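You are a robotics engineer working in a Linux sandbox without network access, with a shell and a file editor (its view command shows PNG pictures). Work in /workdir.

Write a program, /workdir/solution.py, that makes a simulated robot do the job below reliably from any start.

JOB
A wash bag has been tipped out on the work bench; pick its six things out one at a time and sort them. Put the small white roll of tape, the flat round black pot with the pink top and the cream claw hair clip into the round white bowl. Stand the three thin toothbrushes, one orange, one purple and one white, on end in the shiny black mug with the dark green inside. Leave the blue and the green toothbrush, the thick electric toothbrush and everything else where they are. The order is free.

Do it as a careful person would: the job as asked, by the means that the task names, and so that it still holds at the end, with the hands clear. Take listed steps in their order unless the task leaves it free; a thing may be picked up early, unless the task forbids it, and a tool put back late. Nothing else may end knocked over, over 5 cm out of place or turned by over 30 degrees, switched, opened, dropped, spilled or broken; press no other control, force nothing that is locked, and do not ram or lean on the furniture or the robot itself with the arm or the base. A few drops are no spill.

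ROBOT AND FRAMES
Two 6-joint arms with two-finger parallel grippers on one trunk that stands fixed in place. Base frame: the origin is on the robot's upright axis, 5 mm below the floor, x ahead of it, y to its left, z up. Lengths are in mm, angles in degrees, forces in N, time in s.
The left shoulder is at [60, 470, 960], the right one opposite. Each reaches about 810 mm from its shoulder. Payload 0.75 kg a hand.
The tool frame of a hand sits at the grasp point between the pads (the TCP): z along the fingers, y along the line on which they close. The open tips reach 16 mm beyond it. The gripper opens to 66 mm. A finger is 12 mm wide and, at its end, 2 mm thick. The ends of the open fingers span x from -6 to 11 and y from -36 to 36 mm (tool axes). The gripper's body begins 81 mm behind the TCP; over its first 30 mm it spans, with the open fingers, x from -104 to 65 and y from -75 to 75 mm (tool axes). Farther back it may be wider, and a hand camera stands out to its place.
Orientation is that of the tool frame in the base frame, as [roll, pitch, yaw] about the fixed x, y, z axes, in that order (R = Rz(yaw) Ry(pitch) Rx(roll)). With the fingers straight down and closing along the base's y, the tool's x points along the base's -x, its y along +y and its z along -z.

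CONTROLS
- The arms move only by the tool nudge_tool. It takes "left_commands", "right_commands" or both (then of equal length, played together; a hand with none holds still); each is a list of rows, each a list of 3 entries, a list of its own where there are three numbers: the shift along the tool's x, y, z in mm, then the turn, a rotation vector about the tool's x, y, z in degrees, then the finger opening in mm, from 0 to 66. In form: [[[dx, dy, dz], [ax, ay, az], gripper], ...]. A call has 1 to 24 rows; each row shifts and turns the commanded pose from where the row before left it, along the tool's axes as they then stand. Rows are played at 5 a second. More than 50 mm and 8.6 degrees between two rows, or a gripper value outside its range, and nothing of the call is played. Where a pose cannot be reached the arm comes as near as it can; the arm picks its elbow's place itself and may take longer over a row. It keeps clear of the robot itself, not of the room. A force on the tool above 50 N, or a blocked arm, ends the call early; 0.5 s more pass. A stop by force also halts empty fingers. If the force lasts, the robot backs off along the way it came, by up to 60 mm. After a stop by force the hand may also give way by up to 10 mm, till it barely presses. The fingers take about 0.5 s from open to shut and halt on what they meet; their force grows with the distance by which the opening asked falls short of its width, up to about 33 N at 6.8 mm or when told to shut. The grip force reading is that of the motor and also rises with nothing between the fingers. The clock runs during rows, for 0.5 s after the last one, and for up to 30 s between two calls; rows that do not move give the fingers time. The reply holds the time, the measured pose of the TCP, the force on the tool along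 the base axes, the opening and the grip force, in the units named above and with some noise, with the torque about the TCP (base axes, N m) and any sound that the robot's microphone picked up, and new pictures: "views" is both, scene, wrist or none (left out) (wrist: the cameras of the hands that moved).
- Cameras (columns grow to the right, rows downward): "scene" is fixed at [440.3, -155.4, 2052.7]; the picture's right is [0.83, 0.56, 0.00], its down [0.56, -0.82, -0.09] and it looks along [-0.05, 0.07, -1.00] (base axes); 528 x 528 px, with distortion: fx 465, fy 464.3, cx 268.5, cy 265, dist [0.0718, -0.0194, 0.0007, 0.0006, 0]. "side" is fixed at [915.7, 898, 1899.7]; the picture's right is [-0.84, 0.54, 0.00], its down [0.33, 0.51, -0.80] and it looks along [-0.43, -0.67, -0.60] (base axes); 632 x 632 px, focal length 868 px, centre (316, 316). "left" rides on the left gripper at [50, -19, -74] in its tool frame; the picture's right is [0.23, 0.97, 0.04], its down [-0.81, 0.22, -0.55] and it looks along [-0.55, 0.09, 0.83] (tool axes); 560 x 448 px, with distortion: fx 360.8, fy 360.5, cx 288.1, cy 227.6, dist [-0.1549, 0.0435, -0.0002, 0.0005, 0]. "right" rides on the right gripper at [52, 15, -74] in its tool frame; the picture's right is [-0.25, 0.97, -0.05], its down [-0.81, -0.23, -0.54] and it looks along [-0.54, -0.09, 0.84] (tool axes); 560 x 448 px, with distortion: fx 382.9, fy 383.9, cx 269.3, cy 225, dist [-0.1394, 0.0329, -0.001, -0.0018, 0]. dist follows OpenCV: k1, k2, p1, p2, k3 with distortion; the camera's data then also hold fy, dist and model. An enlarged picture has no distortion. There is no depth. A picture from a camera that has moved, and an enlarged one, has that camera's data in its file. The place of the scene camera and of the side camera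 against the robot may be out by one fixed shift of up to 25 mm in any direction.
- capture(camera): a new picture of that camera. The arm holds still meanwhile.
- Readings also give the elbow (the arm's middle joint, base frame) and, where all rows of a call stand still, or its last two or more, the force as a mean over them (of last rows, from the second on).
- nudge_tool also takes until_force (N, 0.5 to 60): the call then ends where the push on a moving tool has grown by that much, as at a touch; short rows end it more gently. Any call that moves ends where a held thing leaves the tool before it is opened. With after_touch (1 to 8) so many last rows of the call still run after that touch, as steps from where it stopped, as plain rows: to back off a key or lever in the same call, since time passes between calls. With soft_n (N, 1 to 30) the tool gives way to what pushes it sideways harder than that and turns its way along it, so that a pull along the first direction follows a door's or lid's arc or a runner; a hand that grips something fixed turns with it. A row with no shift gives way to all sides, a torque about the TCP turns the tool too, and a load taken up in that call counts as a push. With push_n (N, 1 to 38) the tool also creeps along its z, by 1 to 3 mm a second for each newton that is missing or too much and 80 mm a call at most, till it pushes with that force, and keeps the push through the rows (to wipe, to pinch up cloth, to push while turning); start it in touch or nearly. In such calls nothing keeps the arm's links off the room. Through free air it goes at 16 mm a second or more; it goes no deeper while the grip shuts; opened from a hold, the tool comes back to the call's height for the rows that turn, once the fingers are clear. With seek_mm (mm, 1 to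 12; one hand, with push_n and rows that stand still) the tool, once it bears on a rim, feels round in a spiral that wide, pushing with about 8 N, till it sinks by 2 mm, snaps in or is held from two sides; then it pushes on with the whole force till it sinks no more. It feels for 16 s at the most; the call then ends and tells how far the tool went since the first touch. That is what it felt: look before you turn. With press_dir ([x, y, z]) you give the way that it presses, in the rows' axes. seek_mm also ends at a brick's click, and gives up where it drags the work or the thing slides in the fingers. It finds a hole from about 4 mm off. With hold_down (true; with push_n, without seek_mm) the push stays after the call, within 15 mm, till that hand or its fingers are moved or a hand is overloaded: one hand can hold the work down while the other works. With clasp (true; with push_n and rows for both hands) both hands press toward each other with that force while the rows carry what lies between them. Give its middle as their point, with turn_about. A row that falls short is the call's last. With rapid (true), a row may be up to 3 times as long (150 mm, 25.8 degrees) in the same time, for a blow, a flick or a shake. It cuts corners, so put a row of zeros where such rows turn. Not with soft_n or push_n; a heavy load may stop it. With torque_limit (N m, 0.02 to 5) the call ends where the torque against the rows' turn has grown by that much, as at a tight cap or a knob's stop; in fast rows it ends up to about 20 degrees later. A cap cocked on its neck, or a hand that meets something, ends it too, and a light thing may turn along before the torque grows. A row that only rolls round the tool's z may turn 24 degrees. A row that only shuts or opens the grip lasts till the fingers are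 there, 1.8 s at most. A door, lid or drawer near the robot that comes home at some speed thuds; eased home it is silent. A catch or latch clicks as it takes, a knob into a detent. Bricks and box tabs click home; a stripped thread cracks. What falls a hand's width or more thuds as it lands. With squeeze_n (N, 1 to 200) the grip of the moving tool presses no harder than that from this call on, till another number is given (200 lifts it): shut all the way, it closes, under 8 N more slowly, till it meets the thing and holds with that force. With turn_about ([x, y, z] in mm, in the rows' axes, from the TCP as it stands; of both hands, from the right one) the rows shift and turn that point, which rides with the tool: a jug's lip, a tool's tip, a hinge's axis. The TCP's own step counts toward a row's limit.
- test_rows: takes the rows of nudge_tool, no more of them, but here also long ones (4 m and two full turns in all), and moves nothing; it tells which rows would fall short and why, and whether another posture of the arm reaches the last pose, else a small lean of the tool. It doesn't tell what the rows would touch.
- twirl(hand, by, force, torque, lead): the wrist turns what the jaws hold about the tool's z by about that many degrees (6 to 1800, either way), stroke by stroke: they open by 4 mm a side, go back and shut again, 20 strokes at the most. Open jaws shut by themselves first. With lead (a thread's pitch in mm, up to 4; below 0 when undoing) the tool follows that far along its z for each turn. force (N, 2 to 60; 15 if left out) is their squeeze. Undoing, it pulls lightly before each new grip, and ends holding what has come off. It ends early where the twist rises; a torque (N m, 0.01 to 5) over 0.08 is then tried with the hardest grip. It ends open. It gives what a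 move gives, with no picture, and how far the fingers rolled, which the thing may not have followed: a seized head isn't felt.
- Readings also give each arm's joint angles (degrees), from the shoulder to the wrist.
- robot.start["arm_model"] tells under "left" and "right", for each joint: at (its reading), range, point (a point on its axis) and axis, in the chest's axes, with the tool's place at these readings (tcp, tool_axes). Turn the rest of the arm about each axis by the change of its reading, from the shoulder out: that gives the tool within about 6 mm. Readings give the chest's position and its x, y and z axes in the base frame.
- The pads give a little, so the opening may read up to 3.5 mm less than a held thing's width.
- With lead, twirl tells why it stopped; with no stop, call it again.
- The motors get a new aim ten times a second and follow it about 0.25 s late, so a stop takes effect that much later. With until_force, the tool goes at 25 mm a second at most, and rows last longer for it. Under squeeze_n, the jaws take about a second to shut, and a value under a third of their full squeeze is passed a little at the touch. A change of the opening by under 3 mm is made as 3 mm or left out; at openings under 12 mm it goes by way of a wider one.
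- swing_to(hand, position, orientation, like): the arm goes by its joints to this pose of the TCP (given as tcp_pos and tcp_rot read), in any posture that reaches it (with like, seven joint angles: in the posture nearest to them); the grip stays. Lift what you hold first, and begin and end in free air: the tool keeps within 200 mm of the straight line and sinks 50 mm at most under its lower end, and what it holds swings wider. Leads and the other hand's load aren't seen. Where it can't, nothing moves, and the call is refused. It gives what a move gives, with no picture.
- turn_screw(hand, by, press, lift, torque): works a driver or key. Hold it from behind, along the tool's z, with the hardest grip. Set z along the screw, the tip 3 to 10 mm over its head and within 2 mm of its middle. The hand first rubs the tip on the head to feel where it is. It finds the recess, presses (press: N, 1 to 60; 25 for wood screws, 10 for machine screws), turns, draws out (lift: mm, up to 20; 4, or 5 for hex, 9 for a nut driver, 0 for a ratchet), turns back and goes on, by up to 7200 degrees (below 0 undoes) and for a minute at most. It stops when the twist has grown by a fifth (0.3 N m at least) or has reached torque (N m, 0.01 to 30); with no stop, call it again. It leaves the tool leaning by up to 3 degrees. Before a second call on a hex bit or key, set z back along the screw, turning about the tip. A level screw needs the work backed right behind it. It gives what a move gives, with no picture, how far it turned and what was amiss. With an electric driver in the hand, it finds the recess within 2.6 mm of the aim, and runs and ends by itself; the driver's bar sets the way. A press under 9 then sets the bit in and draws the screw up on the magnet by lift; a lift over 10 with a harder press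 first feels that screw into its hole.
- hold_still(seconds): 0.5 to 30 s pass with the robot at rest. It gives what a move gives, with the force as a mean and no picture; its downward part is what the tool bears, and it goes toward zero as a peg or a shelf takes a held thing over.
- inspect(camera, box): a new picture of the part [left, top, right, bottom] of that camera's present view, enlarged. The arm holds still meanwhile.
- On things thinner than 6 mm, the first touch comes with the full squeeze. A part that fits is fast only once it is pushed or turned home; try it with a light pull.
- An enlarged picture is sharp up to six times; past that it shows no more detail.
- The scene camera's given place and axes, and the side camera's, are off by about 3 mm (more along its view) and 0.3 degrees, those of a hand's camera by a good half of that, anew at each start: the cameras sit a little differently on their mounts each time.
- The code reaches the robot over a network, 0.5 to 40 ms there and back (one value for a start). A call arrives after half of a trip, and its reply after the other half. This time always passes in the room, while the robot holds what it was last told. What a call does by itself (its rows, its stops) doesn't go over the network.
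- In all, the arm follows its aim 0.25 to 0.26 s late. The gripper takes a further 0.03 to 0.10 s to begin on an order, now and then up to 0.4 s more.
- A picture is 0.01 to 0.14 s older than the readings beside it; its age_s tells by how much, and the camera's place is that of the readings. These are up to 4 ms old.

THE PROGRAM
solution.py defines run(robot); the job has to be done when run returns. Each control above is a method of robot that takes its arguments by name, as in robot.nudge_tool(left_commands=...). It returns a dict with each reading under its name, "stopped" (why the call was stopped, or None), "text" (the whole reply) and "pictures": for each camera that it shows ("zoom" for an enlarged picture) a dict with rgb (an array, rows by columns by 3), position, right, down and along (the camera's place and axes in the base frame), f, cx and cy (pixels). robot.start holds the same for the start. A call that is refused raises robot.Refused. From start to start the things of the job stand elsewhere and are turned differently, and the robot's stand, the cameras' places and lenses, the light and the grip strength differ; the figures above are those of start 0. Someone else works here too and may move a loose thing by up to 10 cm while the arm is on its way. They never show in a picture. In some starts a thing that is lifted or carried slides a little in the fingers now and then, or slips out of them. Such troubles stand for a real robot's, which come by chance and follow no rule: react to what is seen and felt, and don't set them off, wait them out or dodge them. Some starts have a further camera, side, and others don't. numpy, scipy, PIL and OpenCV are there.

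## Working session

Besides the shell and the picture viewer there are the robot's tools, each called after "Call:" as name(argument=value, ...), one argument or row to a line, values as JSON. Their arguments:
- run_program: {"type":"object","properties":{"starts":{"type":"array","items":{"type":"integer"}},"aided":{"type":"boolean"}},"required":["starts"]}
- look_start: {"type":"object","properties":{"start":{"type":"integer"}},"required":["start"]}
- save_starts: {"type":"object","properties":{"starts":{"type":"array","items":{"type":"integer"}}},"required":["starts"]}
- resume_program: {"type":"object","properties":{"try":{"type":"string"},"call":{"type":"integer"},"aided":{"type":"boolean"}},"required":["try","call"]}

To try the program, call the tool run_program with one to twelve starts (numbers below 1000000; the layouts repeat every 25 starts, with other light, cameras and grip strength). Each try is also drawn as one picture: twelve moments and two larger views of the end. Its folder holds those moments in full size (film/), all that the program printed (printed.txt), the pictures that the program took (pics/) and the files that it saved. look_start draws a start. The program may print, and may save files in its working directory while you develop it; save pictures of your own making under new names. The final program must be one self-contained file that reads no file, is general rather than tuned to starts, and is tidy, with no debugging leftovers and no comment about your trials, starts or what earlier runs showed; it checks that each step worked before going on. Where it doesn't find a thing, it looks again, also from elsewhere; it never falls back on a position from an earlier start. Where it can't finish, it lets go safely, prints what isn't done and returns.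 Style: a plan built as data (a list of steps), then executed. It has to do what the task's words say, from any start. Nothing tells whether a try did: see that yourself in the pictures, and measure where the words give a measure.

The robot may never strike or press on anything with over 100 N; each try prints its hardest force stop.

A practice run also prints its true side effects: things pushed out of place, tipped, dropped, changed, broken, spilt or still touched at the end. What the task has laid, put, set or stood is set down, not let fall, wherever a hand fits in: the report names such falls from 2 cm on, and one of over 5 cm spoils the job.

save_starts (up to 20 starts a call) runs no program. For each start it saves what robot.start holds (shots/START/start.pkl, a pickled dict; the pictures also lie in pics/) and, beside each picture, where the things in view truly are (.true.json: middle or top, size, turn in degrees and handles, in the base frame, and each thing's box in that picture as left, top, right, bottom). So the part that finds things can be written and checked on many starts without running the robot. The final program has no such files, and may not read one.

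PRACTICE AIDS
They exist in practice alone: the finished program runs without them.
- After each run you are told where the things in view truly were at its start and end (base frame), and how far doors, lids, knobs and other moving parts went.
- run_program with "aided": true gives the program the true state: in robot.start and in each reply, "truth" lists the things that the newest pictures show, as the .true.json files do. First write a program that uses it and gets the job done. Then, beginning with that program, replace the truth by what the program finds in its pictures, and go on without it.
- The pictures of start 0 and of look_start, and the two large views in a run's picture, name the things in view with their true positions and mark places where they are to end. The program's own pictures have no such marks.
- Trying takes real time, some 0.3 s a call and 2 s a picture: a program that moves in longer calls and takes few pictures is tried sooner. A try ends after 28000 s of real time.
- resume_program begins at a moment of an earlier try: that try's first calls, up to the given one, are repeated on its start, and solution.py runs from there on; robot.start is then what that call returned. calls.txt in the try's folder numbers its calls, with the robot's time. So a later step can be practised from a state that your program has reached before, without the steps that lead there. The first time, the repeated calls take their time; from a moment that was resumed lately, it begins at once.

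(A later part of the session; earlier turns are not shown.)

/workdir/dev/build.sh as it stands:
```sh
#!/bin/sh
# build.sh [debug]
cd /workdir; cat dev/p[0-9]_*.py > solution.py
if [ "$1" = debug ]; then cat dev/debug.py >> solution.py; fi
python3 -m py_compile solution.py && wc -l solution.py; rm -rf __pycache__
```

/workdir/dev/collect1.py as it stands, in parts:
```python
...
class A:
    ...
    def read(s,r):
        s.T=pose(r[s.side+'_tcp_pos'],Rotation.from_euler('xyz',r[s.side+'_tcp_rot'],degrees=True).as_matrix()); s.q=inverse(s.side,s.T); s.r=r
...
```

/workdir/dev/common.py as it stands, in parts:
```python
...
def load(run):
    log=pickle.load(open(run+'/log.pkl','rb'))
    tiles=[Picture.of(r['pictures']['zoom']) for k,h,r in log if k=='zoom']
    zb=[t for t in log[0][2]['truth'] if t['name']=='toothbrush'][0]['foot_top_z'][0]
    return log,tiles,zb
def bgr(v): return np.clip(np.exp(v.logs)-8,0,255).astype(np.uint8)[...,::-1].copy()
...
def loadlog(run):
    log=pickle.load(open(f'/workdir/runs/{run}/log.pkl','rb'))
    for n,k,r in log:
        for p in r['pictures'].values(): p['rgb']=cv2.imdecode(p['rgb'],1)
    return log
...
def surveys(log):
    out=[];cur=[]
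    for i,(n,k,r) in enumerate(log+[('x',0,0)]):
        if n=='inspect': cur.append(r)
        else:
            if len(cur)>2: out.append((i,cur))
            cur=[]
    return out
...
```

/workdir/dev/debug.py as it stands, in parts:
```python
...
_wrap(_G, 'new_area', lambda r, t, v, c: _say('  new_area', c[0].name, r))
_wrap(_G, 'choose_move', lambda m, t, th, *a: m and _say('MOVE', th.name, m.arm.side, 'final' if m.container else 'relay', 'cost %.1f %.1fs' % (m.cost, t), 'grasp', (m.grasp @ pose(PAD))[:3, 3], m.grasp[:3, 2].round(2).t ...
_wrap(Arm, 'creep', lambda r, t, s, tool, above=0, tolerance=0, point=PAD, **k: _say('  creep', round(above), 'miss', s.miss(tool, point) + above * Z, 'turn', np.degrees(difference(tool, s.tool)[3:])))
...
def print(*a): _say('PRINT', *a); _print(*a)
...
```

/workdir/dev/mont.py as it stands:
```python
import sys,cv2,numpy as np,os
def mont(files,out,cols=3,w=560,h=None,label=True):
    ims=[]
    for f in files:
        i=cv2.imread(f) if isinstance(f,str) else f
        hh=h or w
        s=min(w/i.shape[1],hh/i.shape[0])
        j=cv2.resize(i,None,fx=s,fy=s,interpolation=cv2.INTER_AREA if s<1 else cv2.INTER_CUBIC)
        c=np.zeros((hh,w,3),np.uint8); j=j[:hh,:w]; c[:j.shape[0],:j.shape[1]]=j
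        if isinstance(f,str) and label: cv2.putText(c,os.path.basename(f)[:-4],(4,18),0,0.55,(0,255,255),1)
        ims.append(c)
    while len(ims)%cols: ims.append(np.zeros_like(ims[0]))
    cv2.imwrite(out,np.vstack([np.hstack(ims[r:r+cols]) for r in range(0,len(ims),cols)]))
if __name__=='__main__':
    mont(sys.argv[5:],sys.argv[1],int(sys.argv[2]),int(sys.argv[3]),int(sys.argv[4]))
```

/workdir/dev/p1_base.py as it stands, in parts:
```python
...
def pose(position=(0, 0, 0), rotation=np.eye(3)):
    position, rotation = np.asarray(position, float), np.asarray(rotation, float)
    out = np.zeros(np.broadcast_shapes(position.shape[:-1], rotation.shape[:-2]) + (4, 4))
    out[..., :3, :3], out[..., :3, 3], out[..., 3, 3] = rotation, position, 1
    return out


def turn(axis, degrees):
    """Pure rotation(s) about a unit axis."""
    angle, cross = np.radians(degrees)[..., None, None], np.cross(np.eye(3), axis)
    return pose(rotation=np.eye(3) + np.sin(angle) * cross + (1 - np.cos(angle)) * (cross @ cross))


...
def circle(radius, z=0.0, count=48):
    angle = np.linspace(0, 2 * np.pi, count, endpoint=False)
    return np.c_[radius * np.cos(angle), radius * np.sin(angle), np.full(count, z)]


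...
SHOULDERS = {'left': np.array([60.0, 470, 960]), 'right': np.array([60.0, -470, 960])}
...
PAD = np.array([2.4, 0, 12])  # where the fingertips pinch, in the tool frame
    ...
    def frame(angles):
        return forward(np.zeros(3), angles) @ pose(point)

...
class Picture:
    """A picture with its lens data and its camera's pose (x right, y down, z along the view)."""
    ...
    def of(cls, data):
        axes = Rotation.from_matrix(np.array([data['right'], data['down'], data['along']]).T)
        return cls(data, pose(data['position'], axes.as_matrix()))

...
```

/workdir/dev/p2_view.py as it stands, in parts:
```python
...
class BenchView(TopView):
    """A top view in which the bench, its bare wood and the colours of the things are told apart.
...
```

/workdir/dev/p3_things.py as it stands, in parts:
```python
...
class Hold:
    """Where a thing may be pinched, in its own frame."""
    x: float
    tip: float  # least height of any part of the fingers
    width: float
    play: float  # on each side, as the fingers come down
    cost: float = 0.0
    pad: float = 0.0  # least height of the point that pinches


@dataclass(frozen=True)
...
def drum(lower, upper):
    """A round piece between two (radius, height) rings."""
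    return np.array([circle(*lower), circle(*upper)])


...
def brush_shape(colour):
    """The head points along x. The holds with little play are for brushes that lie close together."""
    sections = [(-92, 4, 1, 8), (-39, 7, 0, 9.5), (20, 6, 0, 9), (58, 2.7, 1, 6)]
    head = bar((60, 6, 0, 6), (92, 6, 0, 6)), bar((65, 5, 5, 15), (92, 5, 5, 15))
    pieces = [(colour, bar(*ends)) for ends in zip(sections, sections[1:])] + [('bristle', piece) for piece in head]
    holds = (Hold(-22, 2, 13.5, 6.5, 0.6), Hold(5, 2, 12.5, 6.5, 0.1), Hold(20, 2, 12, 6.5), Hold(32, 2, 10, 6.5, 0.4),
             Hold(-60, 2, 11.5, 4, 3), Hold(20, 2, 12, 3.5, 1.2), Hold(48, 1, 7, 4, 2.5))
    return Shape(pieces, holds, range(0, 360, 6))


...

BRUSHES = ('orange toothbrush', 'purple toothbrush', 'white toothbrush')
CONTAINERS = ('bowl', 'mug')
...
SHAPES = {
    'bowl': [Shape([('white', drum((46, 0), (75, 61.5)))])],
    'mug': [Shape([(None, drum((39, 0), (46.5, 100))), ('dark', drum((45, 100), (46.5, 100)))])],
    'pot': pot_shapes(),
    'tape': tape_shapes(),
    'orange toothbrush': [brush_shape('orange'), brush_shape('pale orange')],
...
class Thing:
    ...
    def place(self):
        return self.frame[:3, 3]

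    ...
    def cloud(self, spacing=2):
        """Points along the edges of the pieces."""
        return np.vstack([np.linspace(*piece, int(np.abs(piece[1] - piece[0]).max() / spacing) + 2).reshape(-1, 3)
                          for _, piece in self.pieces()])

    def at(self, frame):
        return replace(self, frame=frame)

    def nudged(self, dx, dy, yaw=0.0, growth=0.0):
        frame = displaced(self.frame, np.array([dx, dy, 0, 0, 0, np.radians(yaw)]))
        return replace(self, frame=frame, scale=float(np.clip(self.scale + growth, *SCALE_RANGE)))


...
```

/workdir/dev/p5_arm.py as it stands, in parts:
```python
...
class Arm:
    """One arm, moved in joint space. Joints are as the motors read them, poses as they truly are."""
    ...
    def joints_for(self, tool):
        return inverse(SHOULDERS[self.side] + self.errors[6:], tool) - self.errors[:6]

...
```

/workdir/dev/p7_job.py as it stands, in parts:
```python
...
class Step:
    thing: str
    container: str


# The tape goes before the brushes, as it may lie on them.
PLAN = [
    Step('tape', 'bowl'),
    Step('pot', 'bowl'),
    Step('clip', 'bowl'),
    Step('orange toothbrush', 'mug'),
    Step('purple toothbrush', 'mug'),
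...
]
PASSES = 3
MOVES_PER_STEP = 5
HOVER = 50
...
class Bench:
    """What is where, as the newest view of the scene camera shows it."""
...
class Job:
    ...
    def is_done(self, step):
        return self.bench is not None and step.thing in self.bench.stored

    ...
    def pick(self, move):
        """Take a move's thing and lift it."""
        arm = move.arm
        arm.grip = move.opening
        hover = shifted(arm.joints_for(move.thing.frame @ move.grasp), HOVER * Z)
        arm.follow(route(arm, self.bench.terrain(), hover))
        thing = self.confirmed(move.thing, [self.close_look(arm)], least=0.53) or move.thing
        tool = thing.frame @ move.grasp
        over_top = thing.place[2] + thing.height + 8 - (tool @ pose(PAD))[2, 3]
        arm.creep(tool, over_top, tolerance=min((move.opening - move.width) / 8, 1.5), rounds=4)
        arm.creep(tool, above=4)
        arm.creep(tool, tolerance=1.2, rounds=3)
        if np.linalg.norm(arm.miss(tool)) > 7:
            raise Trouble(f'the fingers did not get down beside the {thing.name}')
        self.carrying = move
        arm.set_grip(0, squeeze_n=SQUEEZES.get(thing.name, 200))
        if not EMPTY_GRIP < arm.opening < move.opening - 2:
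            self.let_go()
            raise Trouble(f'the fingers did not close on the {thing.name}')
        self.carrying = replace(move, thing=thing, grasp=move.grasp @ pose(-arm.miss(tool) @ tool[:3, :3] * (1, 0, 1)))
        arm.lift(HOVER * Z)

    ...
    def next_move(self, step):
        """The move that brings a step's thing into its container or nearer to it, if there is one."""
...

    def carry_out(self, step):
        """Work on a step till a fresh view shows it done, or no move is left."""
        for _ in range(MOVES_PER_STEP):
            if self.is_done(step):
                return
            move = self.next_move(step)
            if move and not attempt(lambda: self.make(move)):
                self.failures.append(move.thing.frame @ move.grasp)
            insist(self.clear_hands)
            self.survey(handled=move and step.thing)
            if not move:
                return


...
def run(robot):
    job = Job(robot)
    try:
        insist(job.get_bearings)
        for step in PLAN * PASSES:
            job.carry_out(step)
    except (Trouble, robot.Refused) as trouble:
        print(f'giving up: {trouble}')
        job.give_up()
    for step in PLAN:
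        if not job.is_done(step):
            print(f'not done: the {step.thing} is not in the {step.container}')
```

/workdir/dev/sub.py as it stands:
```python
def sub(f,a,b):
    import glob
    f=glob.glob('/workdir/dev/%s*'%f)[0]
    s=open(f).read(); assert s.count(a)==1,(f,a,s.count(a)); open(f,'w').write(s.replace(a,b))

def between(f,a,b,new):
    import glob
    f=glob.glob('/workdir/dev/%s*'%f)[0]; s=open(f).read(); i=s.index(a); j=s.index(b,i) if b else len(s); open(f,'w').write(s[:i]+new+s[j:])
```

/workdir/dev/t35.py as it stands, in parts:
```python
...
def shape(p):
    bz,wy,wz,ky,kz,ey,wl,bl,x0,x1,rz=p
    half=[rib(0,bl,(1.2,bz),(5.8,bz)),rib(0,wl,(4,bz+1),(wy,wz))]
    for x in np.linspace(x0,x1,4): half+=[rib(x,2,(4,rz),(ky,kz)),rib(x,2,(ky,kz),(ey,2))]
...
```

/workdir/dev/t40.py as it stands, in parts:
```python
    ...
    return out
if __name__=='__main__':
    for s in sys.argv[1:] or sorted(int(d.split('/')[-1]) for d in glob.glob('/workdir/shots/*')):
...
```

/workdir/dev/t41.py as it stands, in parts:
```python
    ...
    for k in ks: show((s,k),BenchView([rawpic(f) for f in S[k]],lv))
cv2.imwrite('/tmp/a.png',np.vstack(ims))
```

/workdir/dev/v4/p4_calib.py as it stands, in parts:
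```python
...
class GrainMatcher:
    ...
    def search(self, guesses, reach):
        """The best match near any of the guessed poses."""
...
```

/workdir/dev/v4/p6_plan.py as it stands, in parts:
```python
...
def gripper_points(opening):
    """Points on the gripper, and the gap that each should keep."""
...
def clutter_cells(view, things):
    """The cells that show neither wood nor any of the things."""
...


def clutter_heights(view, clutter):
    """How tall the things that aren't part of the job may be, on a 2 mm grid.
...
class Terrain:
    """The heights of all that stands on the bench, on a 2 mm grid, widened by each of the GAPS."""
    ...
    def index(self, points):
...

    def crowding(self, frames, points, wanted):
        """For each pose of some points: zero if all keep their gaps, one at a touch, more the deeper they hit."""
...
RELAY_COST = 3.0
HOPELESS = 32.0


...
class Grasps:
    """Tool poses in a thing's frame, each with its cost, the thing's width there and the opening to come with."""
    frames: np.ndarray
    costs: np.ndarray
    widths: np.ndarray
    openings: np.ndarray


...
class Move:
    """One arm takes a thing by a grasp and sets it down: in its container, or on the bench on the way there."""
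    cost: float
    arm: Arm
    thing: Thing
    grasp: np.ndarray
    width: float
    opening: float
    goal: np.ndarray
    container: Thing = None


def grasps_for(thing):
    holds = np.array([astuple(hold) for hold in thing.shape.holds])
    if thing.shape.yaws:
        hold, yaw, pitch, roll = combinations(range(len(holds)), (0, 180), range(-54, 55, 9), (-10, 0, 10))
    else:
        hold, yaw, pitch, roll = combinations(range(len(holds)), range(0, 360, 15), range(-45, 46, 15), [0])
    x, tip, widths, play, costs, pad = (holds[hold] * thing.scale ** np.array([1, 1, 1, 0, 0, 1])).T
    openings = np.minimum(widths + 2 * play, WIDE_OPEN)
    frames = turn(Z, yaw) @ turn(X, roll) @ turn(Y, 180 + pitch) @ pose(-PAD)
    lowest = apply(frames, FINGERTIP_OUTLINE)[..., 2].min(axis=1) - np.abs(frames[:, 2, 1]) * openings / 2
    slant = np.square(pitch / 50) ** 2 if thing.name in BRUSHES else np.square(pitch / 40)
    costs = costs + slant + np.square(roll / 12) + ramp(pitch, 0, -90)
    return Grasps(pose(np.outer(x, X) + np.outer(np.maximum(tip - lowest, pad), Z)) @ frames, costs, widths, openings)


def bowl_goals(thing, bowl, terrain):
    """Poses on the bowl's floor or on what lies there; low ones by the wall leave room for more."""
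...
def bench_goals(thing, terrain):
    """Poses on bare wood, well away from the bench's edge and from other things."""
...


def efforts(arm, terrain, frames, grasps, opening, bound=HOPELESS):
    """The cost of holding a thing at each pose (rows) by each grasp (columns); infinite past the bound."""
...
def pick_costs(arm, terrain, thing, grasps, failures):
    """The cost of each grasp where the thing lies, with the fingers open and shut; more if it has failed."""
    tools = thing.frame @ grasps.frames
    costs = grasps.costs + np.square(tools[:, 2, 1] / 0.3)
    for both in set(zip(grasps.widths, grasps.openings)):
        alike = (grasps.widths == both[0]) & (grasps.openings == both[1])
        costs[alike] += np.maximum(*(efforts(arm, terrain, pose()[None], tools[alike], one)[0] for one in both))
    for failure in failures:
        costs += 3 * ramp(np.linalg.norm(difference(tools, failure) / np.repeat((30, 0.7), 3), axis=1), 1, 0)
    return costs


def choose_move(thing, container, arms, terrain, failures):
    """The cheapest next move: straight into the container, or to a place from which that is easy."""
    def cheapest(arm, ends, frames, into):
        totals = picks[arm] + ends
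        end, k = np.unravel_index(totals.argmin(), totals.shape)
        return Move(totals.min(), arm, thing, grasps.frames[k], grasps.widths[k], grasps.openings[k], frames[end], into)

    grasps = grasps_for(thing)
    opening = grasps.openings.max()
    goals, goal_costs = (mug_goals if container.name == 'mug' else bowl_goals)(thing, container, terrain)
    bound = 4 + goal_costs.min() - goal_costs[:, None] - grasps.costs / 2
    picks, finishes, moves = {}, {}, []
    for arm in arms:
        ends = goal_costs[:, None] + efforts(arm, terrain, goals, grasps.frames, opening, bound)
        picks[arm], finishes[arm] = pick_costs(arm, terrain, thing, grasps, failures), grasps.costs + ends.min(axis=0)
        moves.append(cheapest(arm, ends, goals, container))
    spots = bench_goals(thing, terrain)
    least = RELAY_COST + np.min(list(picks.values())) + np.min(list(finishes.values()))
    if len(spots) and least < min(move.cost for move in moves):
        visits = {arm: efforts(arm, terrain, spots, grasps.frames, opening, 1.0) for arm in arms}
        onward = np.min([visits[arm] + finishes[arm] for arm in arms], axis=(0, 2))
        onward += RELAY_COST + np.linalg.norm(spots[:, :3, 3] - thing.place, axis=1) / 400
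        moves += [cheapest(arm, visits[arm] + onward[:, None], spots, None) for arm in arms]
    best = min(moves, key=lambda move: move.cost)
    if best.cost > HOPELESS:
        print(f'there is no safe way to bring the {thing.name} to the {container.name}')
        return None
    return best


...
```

```bash
cd /workdir && export OMP_NUM_THREADS=1; cat > dev/st.py <<'E'
# state(run,call) -> arms, view, things, clutter of a logged survey
exec(open('/workdir/dev/common.py').read())
def mk(d): return Thing(d[0],SHAPES[d[0]][d[1]],d[2],d[3])
_C={}
def state(run,c):
    if run not in _C: _C.clear(); _C[run]=loadlog(run)
    log=_C[run]; txt=open(f'/workdir/runs/{run}/debug.txt').read()
    class R: start=log[0][2]
    arms=[Arm(R,s) for s in SHOULDERS]
    for a,e in zip(arms,re.findall(r'array\(\[([^]]*)\]',[l for l in txt.splitlines() if 'bearings' in l][0])): a.errors=np.array(e.split(','),float)
    i,rs=[s for s in surveys(log) if s[0]<=c+1][-1]; r=[r for n,k,r in log[i-1:] if 'things' in r][0]
    v=BenchView([Picture.of(r['pictures']['zoom']) for r in rs],r['level']); T={x[0]:mk(x) for x in r['things']}
    return arms,v,T,clutter_heights(v,clutter_cells(v,list(T.values())))
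E
python3 - <<'E'
exec(open('/workdir/dev/st.py').read())
arms,v,T,cl=state('023_start34',22); nm='tape'
ter=Terrain(v,cl,[t for n,t in T.items() if n!=nm]); th=T[nm]; co=T['bowl']
print('bowl r',co.radius,co.height)
g=grasps_for(th); goals,gc=bowl_goals(th,co,ter); bound=4+gc.min()-gc[:,None]-g.costs/2
for a in arms:
    e=gc[:,None]+efforts(a,ter,goals,g.frames,g.openings.max(),bound)
    print(a.side,'pick',pick_costs(a,ter,th,g,[]).min(),'finish',(g.costs+e.min(0)).min())
sp=bench_goals(th,ter); print(len(sp),gc.min())
im=bgr(v); h=cv2.resize(ter.heights,None,fx=2,fy=2,interpolation=0); ro=cv2.resize(ter.roomy.astype(np.uint8),None,fx=2,fy=2,interpolation=0)
hm=np.repeat(np.clip(h*1.4,0,255).astype(np.uint8)[...,None],3,2); hm[ro>0]=(0,90,0)
cv2.imwrite('/tmp/a.png',np.vstack([im[60:520,100:1100],hm[60:520,100:1100]]))
E
```

```text
bowl r 84.37997652768634 69.1915807527028
left pick 11.860202127947543 finish 1.320456742635534
right pick 0.4056626637843669 finish 9.73204082742711
352 0.1
```

View /tmp/a.png

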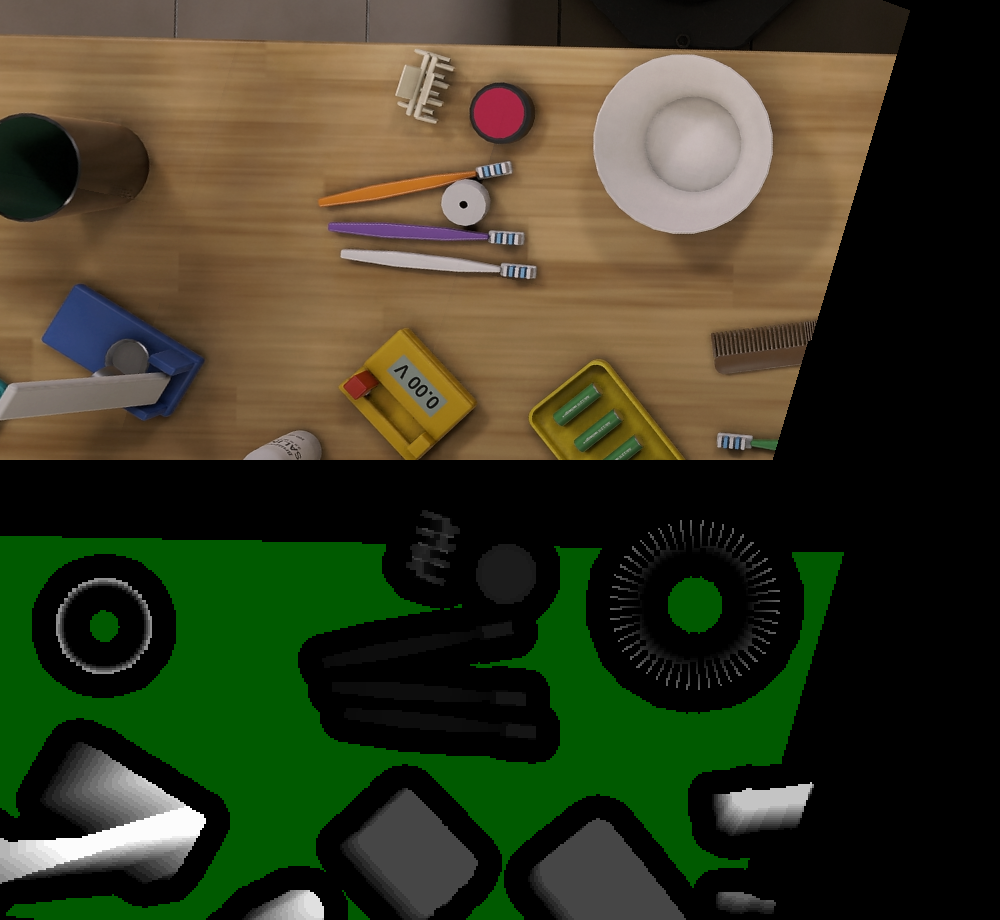

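```bash
cd /workdir && export OMP_NUM_THREADS=1; grep -H MOVE runs/01[2348]_*/debug.txt runs/023_*/debug.txt | awk '{for(i=1;i<=NF;i++) if($i=="cost" && $(i+1)>7) print $1,$3,$(i-2),$(i-1),$(i+1)}' | sed 's/runs\///; s/\/debug.txt:\[/ /' | tr '\n' ';'; grep -H MOVE runs/01[2348]_*/debug.txt runs/023_*/debug.txt | wc -l; python3 - <<'E'
exec(open('/workdir/dev/st.py').read())
arms,v,T,cl=state('023_start1026',183); nm='white toothbrush'
ter=Terrain(v,cl,[t for n,t in T.items() if n!=nm]); th=T[nm]
th=replace(th,shape=replace(th.shape,holds=th.shape.holds+(Hold(-80,2,9.5,4,4),)))
g=grasps_for(th)
for a in arms:
    c=pick_costs(a,ter,th,g,[])
    for k in np.argsort(c)[:7]:
        if np.isfinite(c[k]):
            tool=th.frame@g.frames[k]; P,G=gripper_points(g.openings[k]); f=P[:,2]>=-55
            print(a.side,'%.1f'%c[k],(g.frames[k]@pose(PAD))[:3,3],g.frames[k][:3,2].round(2).tolist(),a.joints_for(tool).round(),['%.2f'%ter.crowding(tool[None],P[p],G[p])[0] for p in (f,~f)])
E
```

```text
012_start0 249 MOVE right final 8.9;012_start10 255 MOVE left relay 9.6;012_start12 235 MOVE left relay 9.9;012_start16 234 MOVE right relay 7.5;013_start101 169 MOVE right relay 10.7;013_start102 26 MOVE right relay 7.8;013_start102 90 MOVE left final 7.2;013_start102 215 MOVE right relay 8.7;013_start105 229 MOVE left relay 12.3;013_start106 185 MOVE right relay 7.2;014_start207 280 MOVE right relay 9.8;014_start218 272 MOVE right final 9.3;014_start219 25 MOVE right relay 7.1;018_start300 213 MOVE right relay 11.4;018_start300 268 MOVE right relay 7.7;018_start305 236 MOVE left relay 11.9;018_start309 27 MOVE left final 7.9;018_start321 173 MOVE right relay 10.1;018_start321 192 MOVE right relay 9.3;018_start323 24 MOVE right relay 8.0;018_start323 82 MOVE right relay 7.8;018_start323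 227 MOVE right relay 9.6;023_start1019 24 MOVE right relay 7.1;023_start1026 154 MOVE right relay 14.5;023_start31 235 MOVE right final 8.8;023_start34 22 MOVE right final 10.3;023_start402 28 MOVE right relay 8.0;023_start402 91 MOVE left final 7.5;023_start402 225 MOVE right relay 7.3;323
right 26.6 [-74.2   0.    9.6] [0.81, 0.1, -0.58] [ 52.  64.  43. -59.  44.  90.] ['1.02', '0.94']
right 354.9 [-74.2   0.    9.6] [0.81, 0.1, -0.58] [ 52.  64.  43. -60.  44. -89.] ['1.67', '1.45']
```

```bash
cd /workdir && export OMP_NUM_THREADS=1; cat > dev/mkstates.py <<'E'
# one cached first state per layout
exec(open('/workdir/dev/st.py').read())
from types import SimpleNamespace
out={}
for d in sorted(glob.glob('/workdir/runs/01[0-8]_*/log.pkl')+glob.glob('/workdir/runs/023_*/log.pkl'),reverse=True):
    run=d.split('/')[-2]; L=int(run.split('start')[1])%25
    if L in out or run[:3] in('015','016'): continue
    txt=open(f'/workdir/runs/{run}/debug.txt').read()
    m=re.search(r'\[(\d+) \d+s\] bearings',txt)
    if not m: continue
    arms,v,T,cl=state(run,int(m.group(1))); B=Bench(v)
    out[L]=dict(run=run,errors=[a.errors for a in arms],view=SimpleNamespace(corner=v.corner,level=v.level,bench=v.bench,seen=v.seen),clutter=B.clutter,
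        things=[(x.name,[sh is x.shape for sh in SHAPES[x.name]].index(True),x.frame,x.scale) for x in B.things()],start={k:x for k,x in _C[run][0][2].items() if k!='pictures'})
pickle.dump(out,open('/workdir/dev/states.pkl','wb')); print(sorted(out))
E
python3 dev/mkstates.py; cat > dev/t42.py <<'E'
# Monte Carlo: a thing moved by 60..100 mm -> cheapest pick
exec(open('/workdir/dev/st.py').read())
ST=pickle.load(open('/workdir/dev/states.pkl','rb'))
def setup(L):
    s=ST[L]
    class R: start=s['start']
    arms=[Arm(R,x) for x in SHOULDERS]
    for a,e in zip(arms,s['errors']): a.errors=e
    return arms,s['view'],{x[0]:mk(x) for x in s['things']},s['clutter']
def moved(th,ter,v,rng):
    for _ in range(30):
        a=rng.uniform(0,6.283); d=rng.uniform(60,100); m=th.nudged(d*np.cos(a),d*np.sin(a)); c=m.cloud(8); i=ter.index(c)
        if (ter.widened[i][:,4]<10).all() and v.bench[::2,::2][i].all(): return m
if __name__=='__main__':
    res={}
    for L in sorted(ST):
        arms,v,T,cl=setup(L); rng=np.random.default_rng(L)
        for st in PLAN:
            th=T.pop(st.thing); ter=Terrain(v,cl,list(T.values()))
            for _ in range(10):
                m=moved(th,ter,v,rng)
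                if m is None: continue
                g=grasps_for(m); c=[pick_costs(a,ter,m,g,[]) for a in arms]
                res.setdefault(st.thing,[]).append((min(np.min(x) for x in c),L,m.place[:2].round()))
    for n,r in res.items():
        c=np.array([x[0] for x in r]); print(n,len(c),'>6: %d >12: %d >26: %d'%tuple((c>k).sum() for k in (6,12,26)),[(x[1],*x[2].astype(int).tolist(),'%.0f'%x[0]) for x in r if x[0]>26][:8])
E
time python3 dev/t42.py
```

```text
[0, 1, 2, 3, 4, 5, 6, 7, 8, 9, 10, 11, 12, 13, 14, 15, 16, 17, 18, 19, 20, 21, 22, 23, 24]
tape 223 >6: 0 >12: 0 >26: 0 []
pot 249 >6: 0 >12: 0 >26: 0 []
clip 250 >6: 1 >12: 0 >26: 0 []
orange toothbrush 250 >6: 0 >12: 0 >26: 0 []
purple toothbrush 250 >6: 8 >12: 2 >26: 1 [(0, 629, -68, '1293')]
white toothbrush 250 >6: 15 >12: 9 >26: 5 [(1, 681, -60, '33'), (1, 677, -32, 'inf'), (8, 649, 75, '91'), (16, 591, -62, '36'), (17, 575, -42, '47')]
real	0m33.813s
user	0m33.656s
sys	0m0.080s
```

```bash
cd /workdir && export OMP_NUM_THREADS=1; grep -n "Hold(-80\|max(48" dev/p3_things.py; python3 - <<'E'
exec(open('dev/sub.py').read())
if 'Hold(-80' not in open('dev/p3_things.py').read():
    sub('p3','''    return np.array([circle(*lower), circle(*upper)])
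''','''    count = max(48, int(2.5 * upper[0]))
    return np.array([circle(*lower, count), circle(*upper, count)])
''')
    sub('p3','''Hold(48, 1, 7, 4, 2.5))''','''Hold(48, 1, 7, 4, 2.5), Hold(-80, 2, 9.5, 4, 5))''')
E
cat > dev/t43.py <<'E'
# t43.py variant : ideal whole-plan simulation on all layouts
exec(open('/workdir/dev/t42.py').read().split("if __name__")[0])
var=sys.argv[1]
if 'b' in var: exec(open('/workdir/dev/p6_plan.py').read().replace('opening, 1.0)','opening, 1.8)'))
plan=[PLAN[i] for i in ((1,0,2,3,4,5) if 'p' in var else range(6))]
def crowd(ter,tool,o):
    P,G=gripper_points(o); f=P[:,2]>=-55
    return [ter.crowding(tool[None],P[p],G[p])[0] for p in (f,~f)]
n=0; t0=time.process_time()
for L in sorted(ST):
    arms,v,T,cl=setup(L); out=[]
    if 'm' in var:
        rng=np.random.default_rng(L+100*int(sys.argv[2]))
        for c in CONTAINERS: T[c]=moved(T[c],Terrain(v,cl,[t for k,t in T.items() if k!=c]),v,rng) or T[c]
    for st in plan:
        for i in range(4):
            ter=Terrain(v,cl,[t for k,t in T.items() if k!=st.thing]); m=choose_move(T[st.thing],T[st.container],arms,ter,[]); n+=1
            if not m: out.append(st.thing[:4]+' NONE'); break
            a,b=crowd(ter,m.thing.frame@m.grasp,m.opening),crowd(ter,m.goal@m.grasp,m.opening)
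            if max(b)>.7 or max(a)>.85 or i>1: out.append('%s%s%d %.0f pick%.1f/%.1f put%.1f/%.1f'%(st.thing[:4],'F' if m.container else 'R',i,m.cost,*a,*b))
            T[st.thing]=m.thing.at(m.goal)
            if m.container: break
    if out: print(L,' | '.join(out),flush=True)
print(var,'moves',n,'cpu/move %.1f'%((time.process_time()-t0)/n))
E
(timeout 570 python3 dev/t43.py x > /tmp/x.txt 2>&1 &  timeout 570 python3 dev/t43.py p > /tmp/p.txt 2>&1; wait); cat /tmp/x.txt; echo; cat /tmp/p.txt
```

```text
13 tapeF0 5 pick0.2/0.0 put0.7/0.6
20 tapeF0 5 pick0.0/0.0 put0.7/0.6
x moves 201 cpu/move 1.9

2 potF0 10 pick0.0/0.6 put0.8/0.4 | clipF2 4 pick0.0/0.0 put0.0/0.0
23 potF1 10 pick0.9/0.4 put0.6/0.0
p moves 203 cpu/move 1.9
```

```bash
cd /workdir && export OMP_NUM_THREADS=1; (timeout 570 python3 dev/t43.py m 1 > /tmp/x.txt 2>&1 &  timeout 570 python3 dev/t43.py mb 1 > /tmp/p.txt 2>&1; wait); cat /tmp/x.txt; echo; cat /tmp/p.txt
```

```text
0 tapeF1 6 pick0.0/0.0 put0.7/0.6
2 tapeF1 11 pick0.0/0.0 put1.0/0.7
15 tapeF0 12 pick0.9/0.8 put0.5/0.4
20 tapeF1 4 pick0.0/0.0 put0.7/0.6
23 tapeF0 10 pick0.5/0.4 put0.8/0.6
m moves 201 cpu/move 1.8

0 tapeF1 6 pick0.0/0.0 put0.7/0.6
2 tapeF1 11 pick0.0/0.0 put1.0/0.7
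15 tapeF0 12 pick0.9/0.8 put0.5/0.4
20 tapeF1 4 pick0.0/0.0 put0.7/0.6
23 tapeF0 10 pick0.5/0.4 put0.8/0.6
mb moves 201 cpu/move 1.8
```

```bash
cd /workdir && export OMP_NUM_THREADS=1; cat > dev/t44.py <<'E'
exec(open('/workdir/dev/st.py').read())
def crowd(ter,tool,o):
    P,G=gripper_points(o); f=P[:,2]>=-55
    return np.array([ter.crowding(tool[None],P[p],G[p])[0] for p in (f,~f)]).round(2).tolist()
for run,c,nm in (('023_start34',22,'tape'),('023_start1026',154,'white toothbrush'),('023_start1026',183,'white toothbrush')):
    arms,v,T,cl=state(run,c); ter=Terrain(v,cl,[t for n,t in T.items() if n!=nm])
    m=choose_move(T[nm],T['mug' if nm in BRUSHES else 'bowl'],arms,ter,[])
    print(run,c,m and (round(m.cost,1),m.arm.side,bool(m.container),m.goal[:3,3],(m.grasp@pose(PAD))[:3,3],crowd(ter,m.thing.frame@m.grasp,m.opening),crowd(ter,m.goal@m.grasp,m.opening)))
E
python3 dev/t44.py
```

```text
023_start34 22 (np.float64(13.5), 'right', False, array([475.,  20., 913.]), array([ 0. ,  0. , 14.1]), [0.5, 0.15], [0.18, 0.0])
023_start1026 154 (np.float64(14.5), 'right', False, array([ 405., -220.,  829.]), array([-55.7,   0. ,   8. ]), [0.46, 0.43], [0.0, 0.0])
there is no safe way to bring the white toothbrush to the mug
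023_start1026 183 None
```

```bash
cd /workdir && export OMP_NUM_THREADS=1; python3 - <<'E'
exec(open('/workdir/dev/st.py').read())
arms,v,T,cl=state('023_start34',22); nm='tape'
ter=Terrain(v,cl,[t for n,t in T.items() if n!=nm]); th=T[nm]; co=T['bowl']
g=grasps_for(th); goals,gc=bowl_goals(th,co,ter); bound=4+gc.min()-gc[:,None]-g.costs/2
sp=bench_goals(th,ter); V={}
for a in arms:
    e=gc[:,None]+efforts(a,ter,goals,g.frames,g.openings.max(),bound); fin=g.costs+e.min(0); pk=pick_costs(a,ter,th,g,[])
    vis=efforts(a,ter,sp,g.frames,g.openings.max(),3.0)
    V[a.side]=((vis+pk).min(1),(vis+fin).min(1),vis.min(1))
    print(a.side,pk.min(),fin.min())
P=sp[:,:2,3]
for p in np.unique(P,axis=0):
    k=(P==p).all(1); r=[V['right'][0][k].min(),V['right'][2][k].min(),V['left'][1][k].min(),V['left'][2][k].min()]
    if np.isfinite(r).all(): print(p,np.array(r))
E
```

```text
left 11.860202127947543 1.7392774277096503
right 0.4056626637843669 19.476995517729495
[475.  20.] [2.8 0.1 7.4 5.3]
[510.  20.] [13.9  2.  14.7 11.2]
[510.  60.] [18.2  6.3  7.9  5.6]
[545.  20.] [17.3  5.4  6.6  3.5]
[580. -20.] [13.9  2.1  5.7  0.4]
```

```bash
cd /workdir && export OMP_NUM_THREADS=1; python3 - <<'E'
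exec(open('dev/sub.py').read())
sub('p3','''    pad: float = 0.0  # least height of the point that pinches
''','''    pad: float = 0.0  # least height of the point that pinches
    skew: float = 0.0  # degrees by which the closing fingers turn the thing
''')
sub('p3','''    """The head points along x. The holds with little play are for brushes that lie close together."""''',
'''    """The head points along x. Holds with little play are for crowded brushes, skew ones for far-off brushes."""''')
sub('p3','''Hold(48, 1, 7, 4, 2.5), Hold(-80, 2, 9.5, 4, 5))''','''Hold(48, 1, 7, 4, 2.5), Hold(-80, 2, 9.5, 4, 5),
             Hold(-75, 2, 10, 7.5, 8, skew=-22), Hold(-75, 2, 10, 7.5, 8, skew=22))''')
sub('p6','''    """Tool poses in a thing's frame, each with its cost, the thing's width there and the opening to come with."""
    frames: np.ndarray
''','''    """Ways to take a thing, each with its cost, the thing's width there and the opening to come with."""
    approaches: np.ndarray  # tool poses in the thing's frame before the fingers close
    frames: np.ndarray  # the same once they have closed
''')
sub('p6','''    thing: Thing
    grasp: np.ndarray
''','''    thing: Thing
    approach: np.ndarray
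    grasp: np.ndarray
''')
sub('p6','''    x, tip, widths, play, costs, pad = (holds[hold] * thing.scale ** np.array([1, 1, 1, 0, 0, 1])).T''','''    x, tip, widths, play, costs, pad, skew = (holds[hold] * thing.scale ** np.array([1, 1, 1, 0, 0, 1, 0])).T''')
sub('p6','''    return Grasps(pose(np.outer(x, X) + np.outer(np.maximum(tip - lowest, pad), Z)) @ frames, costs, widths, openings)''',
'''    pinches = pose(np.outer(x, X) + np.outer(np.maximum(tip - lowest, pad), Z))
    return Grasps(pinches @ turn(Z, skew) @ frames, pinches @ frames, costs, widths, openings)''')
sub('p6','''    tools = thing.frame @ grasps.frames
''','''    tools = thing.frame @ grasps.approaches
''')
sub('p6','''        return Move(totals.min(), arm, thing, grasps.frames[k], grasps.widths[k], grasps.openings[k], frames[end], into)''',
'''        return Move(totals.min(), arm, thing, grasps.approaches[k], grasps.frames[k], grasps.widths[k],
                    grasps.openings[k], frames[end], into)''')
sub('p6','''HOPELESS = 32.0
''','''AWKWARD, HOPELESS = 10.0, 32.0
''')
sub('p7','''arm.joints_for(move.thing.frame @ move.grasp), HOVER''','''arm.joints_for(move.thing.frame @ move.approach), HOVER''')
sub('p7','''        tool = thing.frame @ move.grasp
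''','''        tool = thing.frame @ move.approach
''')
sub('p7','''self.failures.append(move.thing.frame @ move.grasp)''','''self.failures.append(move.thing.frame @ move.approach)''')
sub('p7','''    container: str


# The tape goes before the brushes, as it may lie on them.
PLAN''','''    container: str
    after: str = None  # a thing that may lie on this one


PLAN''')
for c in ('orange','purple','white'): sub('p7',f"Step('{c} toothbrush', 'mug')",f"Step('{c} toothbrush', 'mug', after='tape')")
sub('p7','PASSES = 3\n','PASSES = 4\n')
sub('p7','''    def carry_out(self, step):
        """Work on a step till a fresh view shows it done, or no move is left."""
        for _ in range(MOVES_PER_STEP):
            if self.is_done(step):
                return
            move = self.next_move(step)
''','''    def carry_out(self, step, choosy):
        """Work on a step till a fresh view shows it done, or no move is left.

        When choosy, an awkward move is put off: clearing the other things may make room for a better one.
        """
        for _ in range(MOVES_PER_STEP):
            if self.is_done(step) or (choosy and step.after in self.bench.loose):
                return
            move = self.next_move(step)
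            if choosy and move and move.cost > AWKWARD:
                return
''')
sub('p7','''        for step in PLAN * PASSES:
            job.carry_out(step)
''','''        for number in range(PASSES):
            for step in PLAN:
                job.carry_out(step, choosy=number == 0)
''')
E
sed -i 's/m.thing.frame@m.grasp/m.thing.frame@m.approach/' dev/t43.py dev/t44.py; sed -i 's/th.frame @ m.grasp/th.frame @ m.approach/' dev/debug.py; python3 dev/t44.py; python3 dev/t42.py
```

```text
023_start34 22 (np.float64(13.5), 'right', False, array([475.,  20., 913.]), array([ 0. ,  0. , 14.1]), [0.5, 0.15], [0.18, 0.0])
023_start1026 154 (np.float64(14.5), 'right', False, array([ 405., -220.,  829.]), array([-55.7,   0. ,   8. ]), [0.46, 0.43], [0.0, 0.0])
023_start1026 183 (np.float64(20.8), 'right', False, array([ 405., -220.,  829.]), array([-69.6,   0. ,   8.2]), [0.47, 0.44], [0.0, 0.35])
tape 224 >6: 0 >12: 0 >26: 0 []
pot 249 >6: 0 >12: 0 >26: 0 []
clip 250 >6: 2 >12: 2 >26: 1 [(4, 426, -239, '45')]
orange toothbrush 250 >6: 0 >12: 0 >26: 0 []
purple toothbrush 250 >6: 10 >12: 4 >26: 3 [(0, 638, -36, '59'), (0, 635, -79, '170'), (0, 637, -71, '1316')]
white toothbrush 250 >6: 12 >12: 6 >26: 3 [(8, 649, 75, '91'), (16, 591, -62, '28'), (17, 575, -42, '47')]
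```

```bash
cd /workdir && sh dev/build.sh debug
```

```text
1578 solution.py
```

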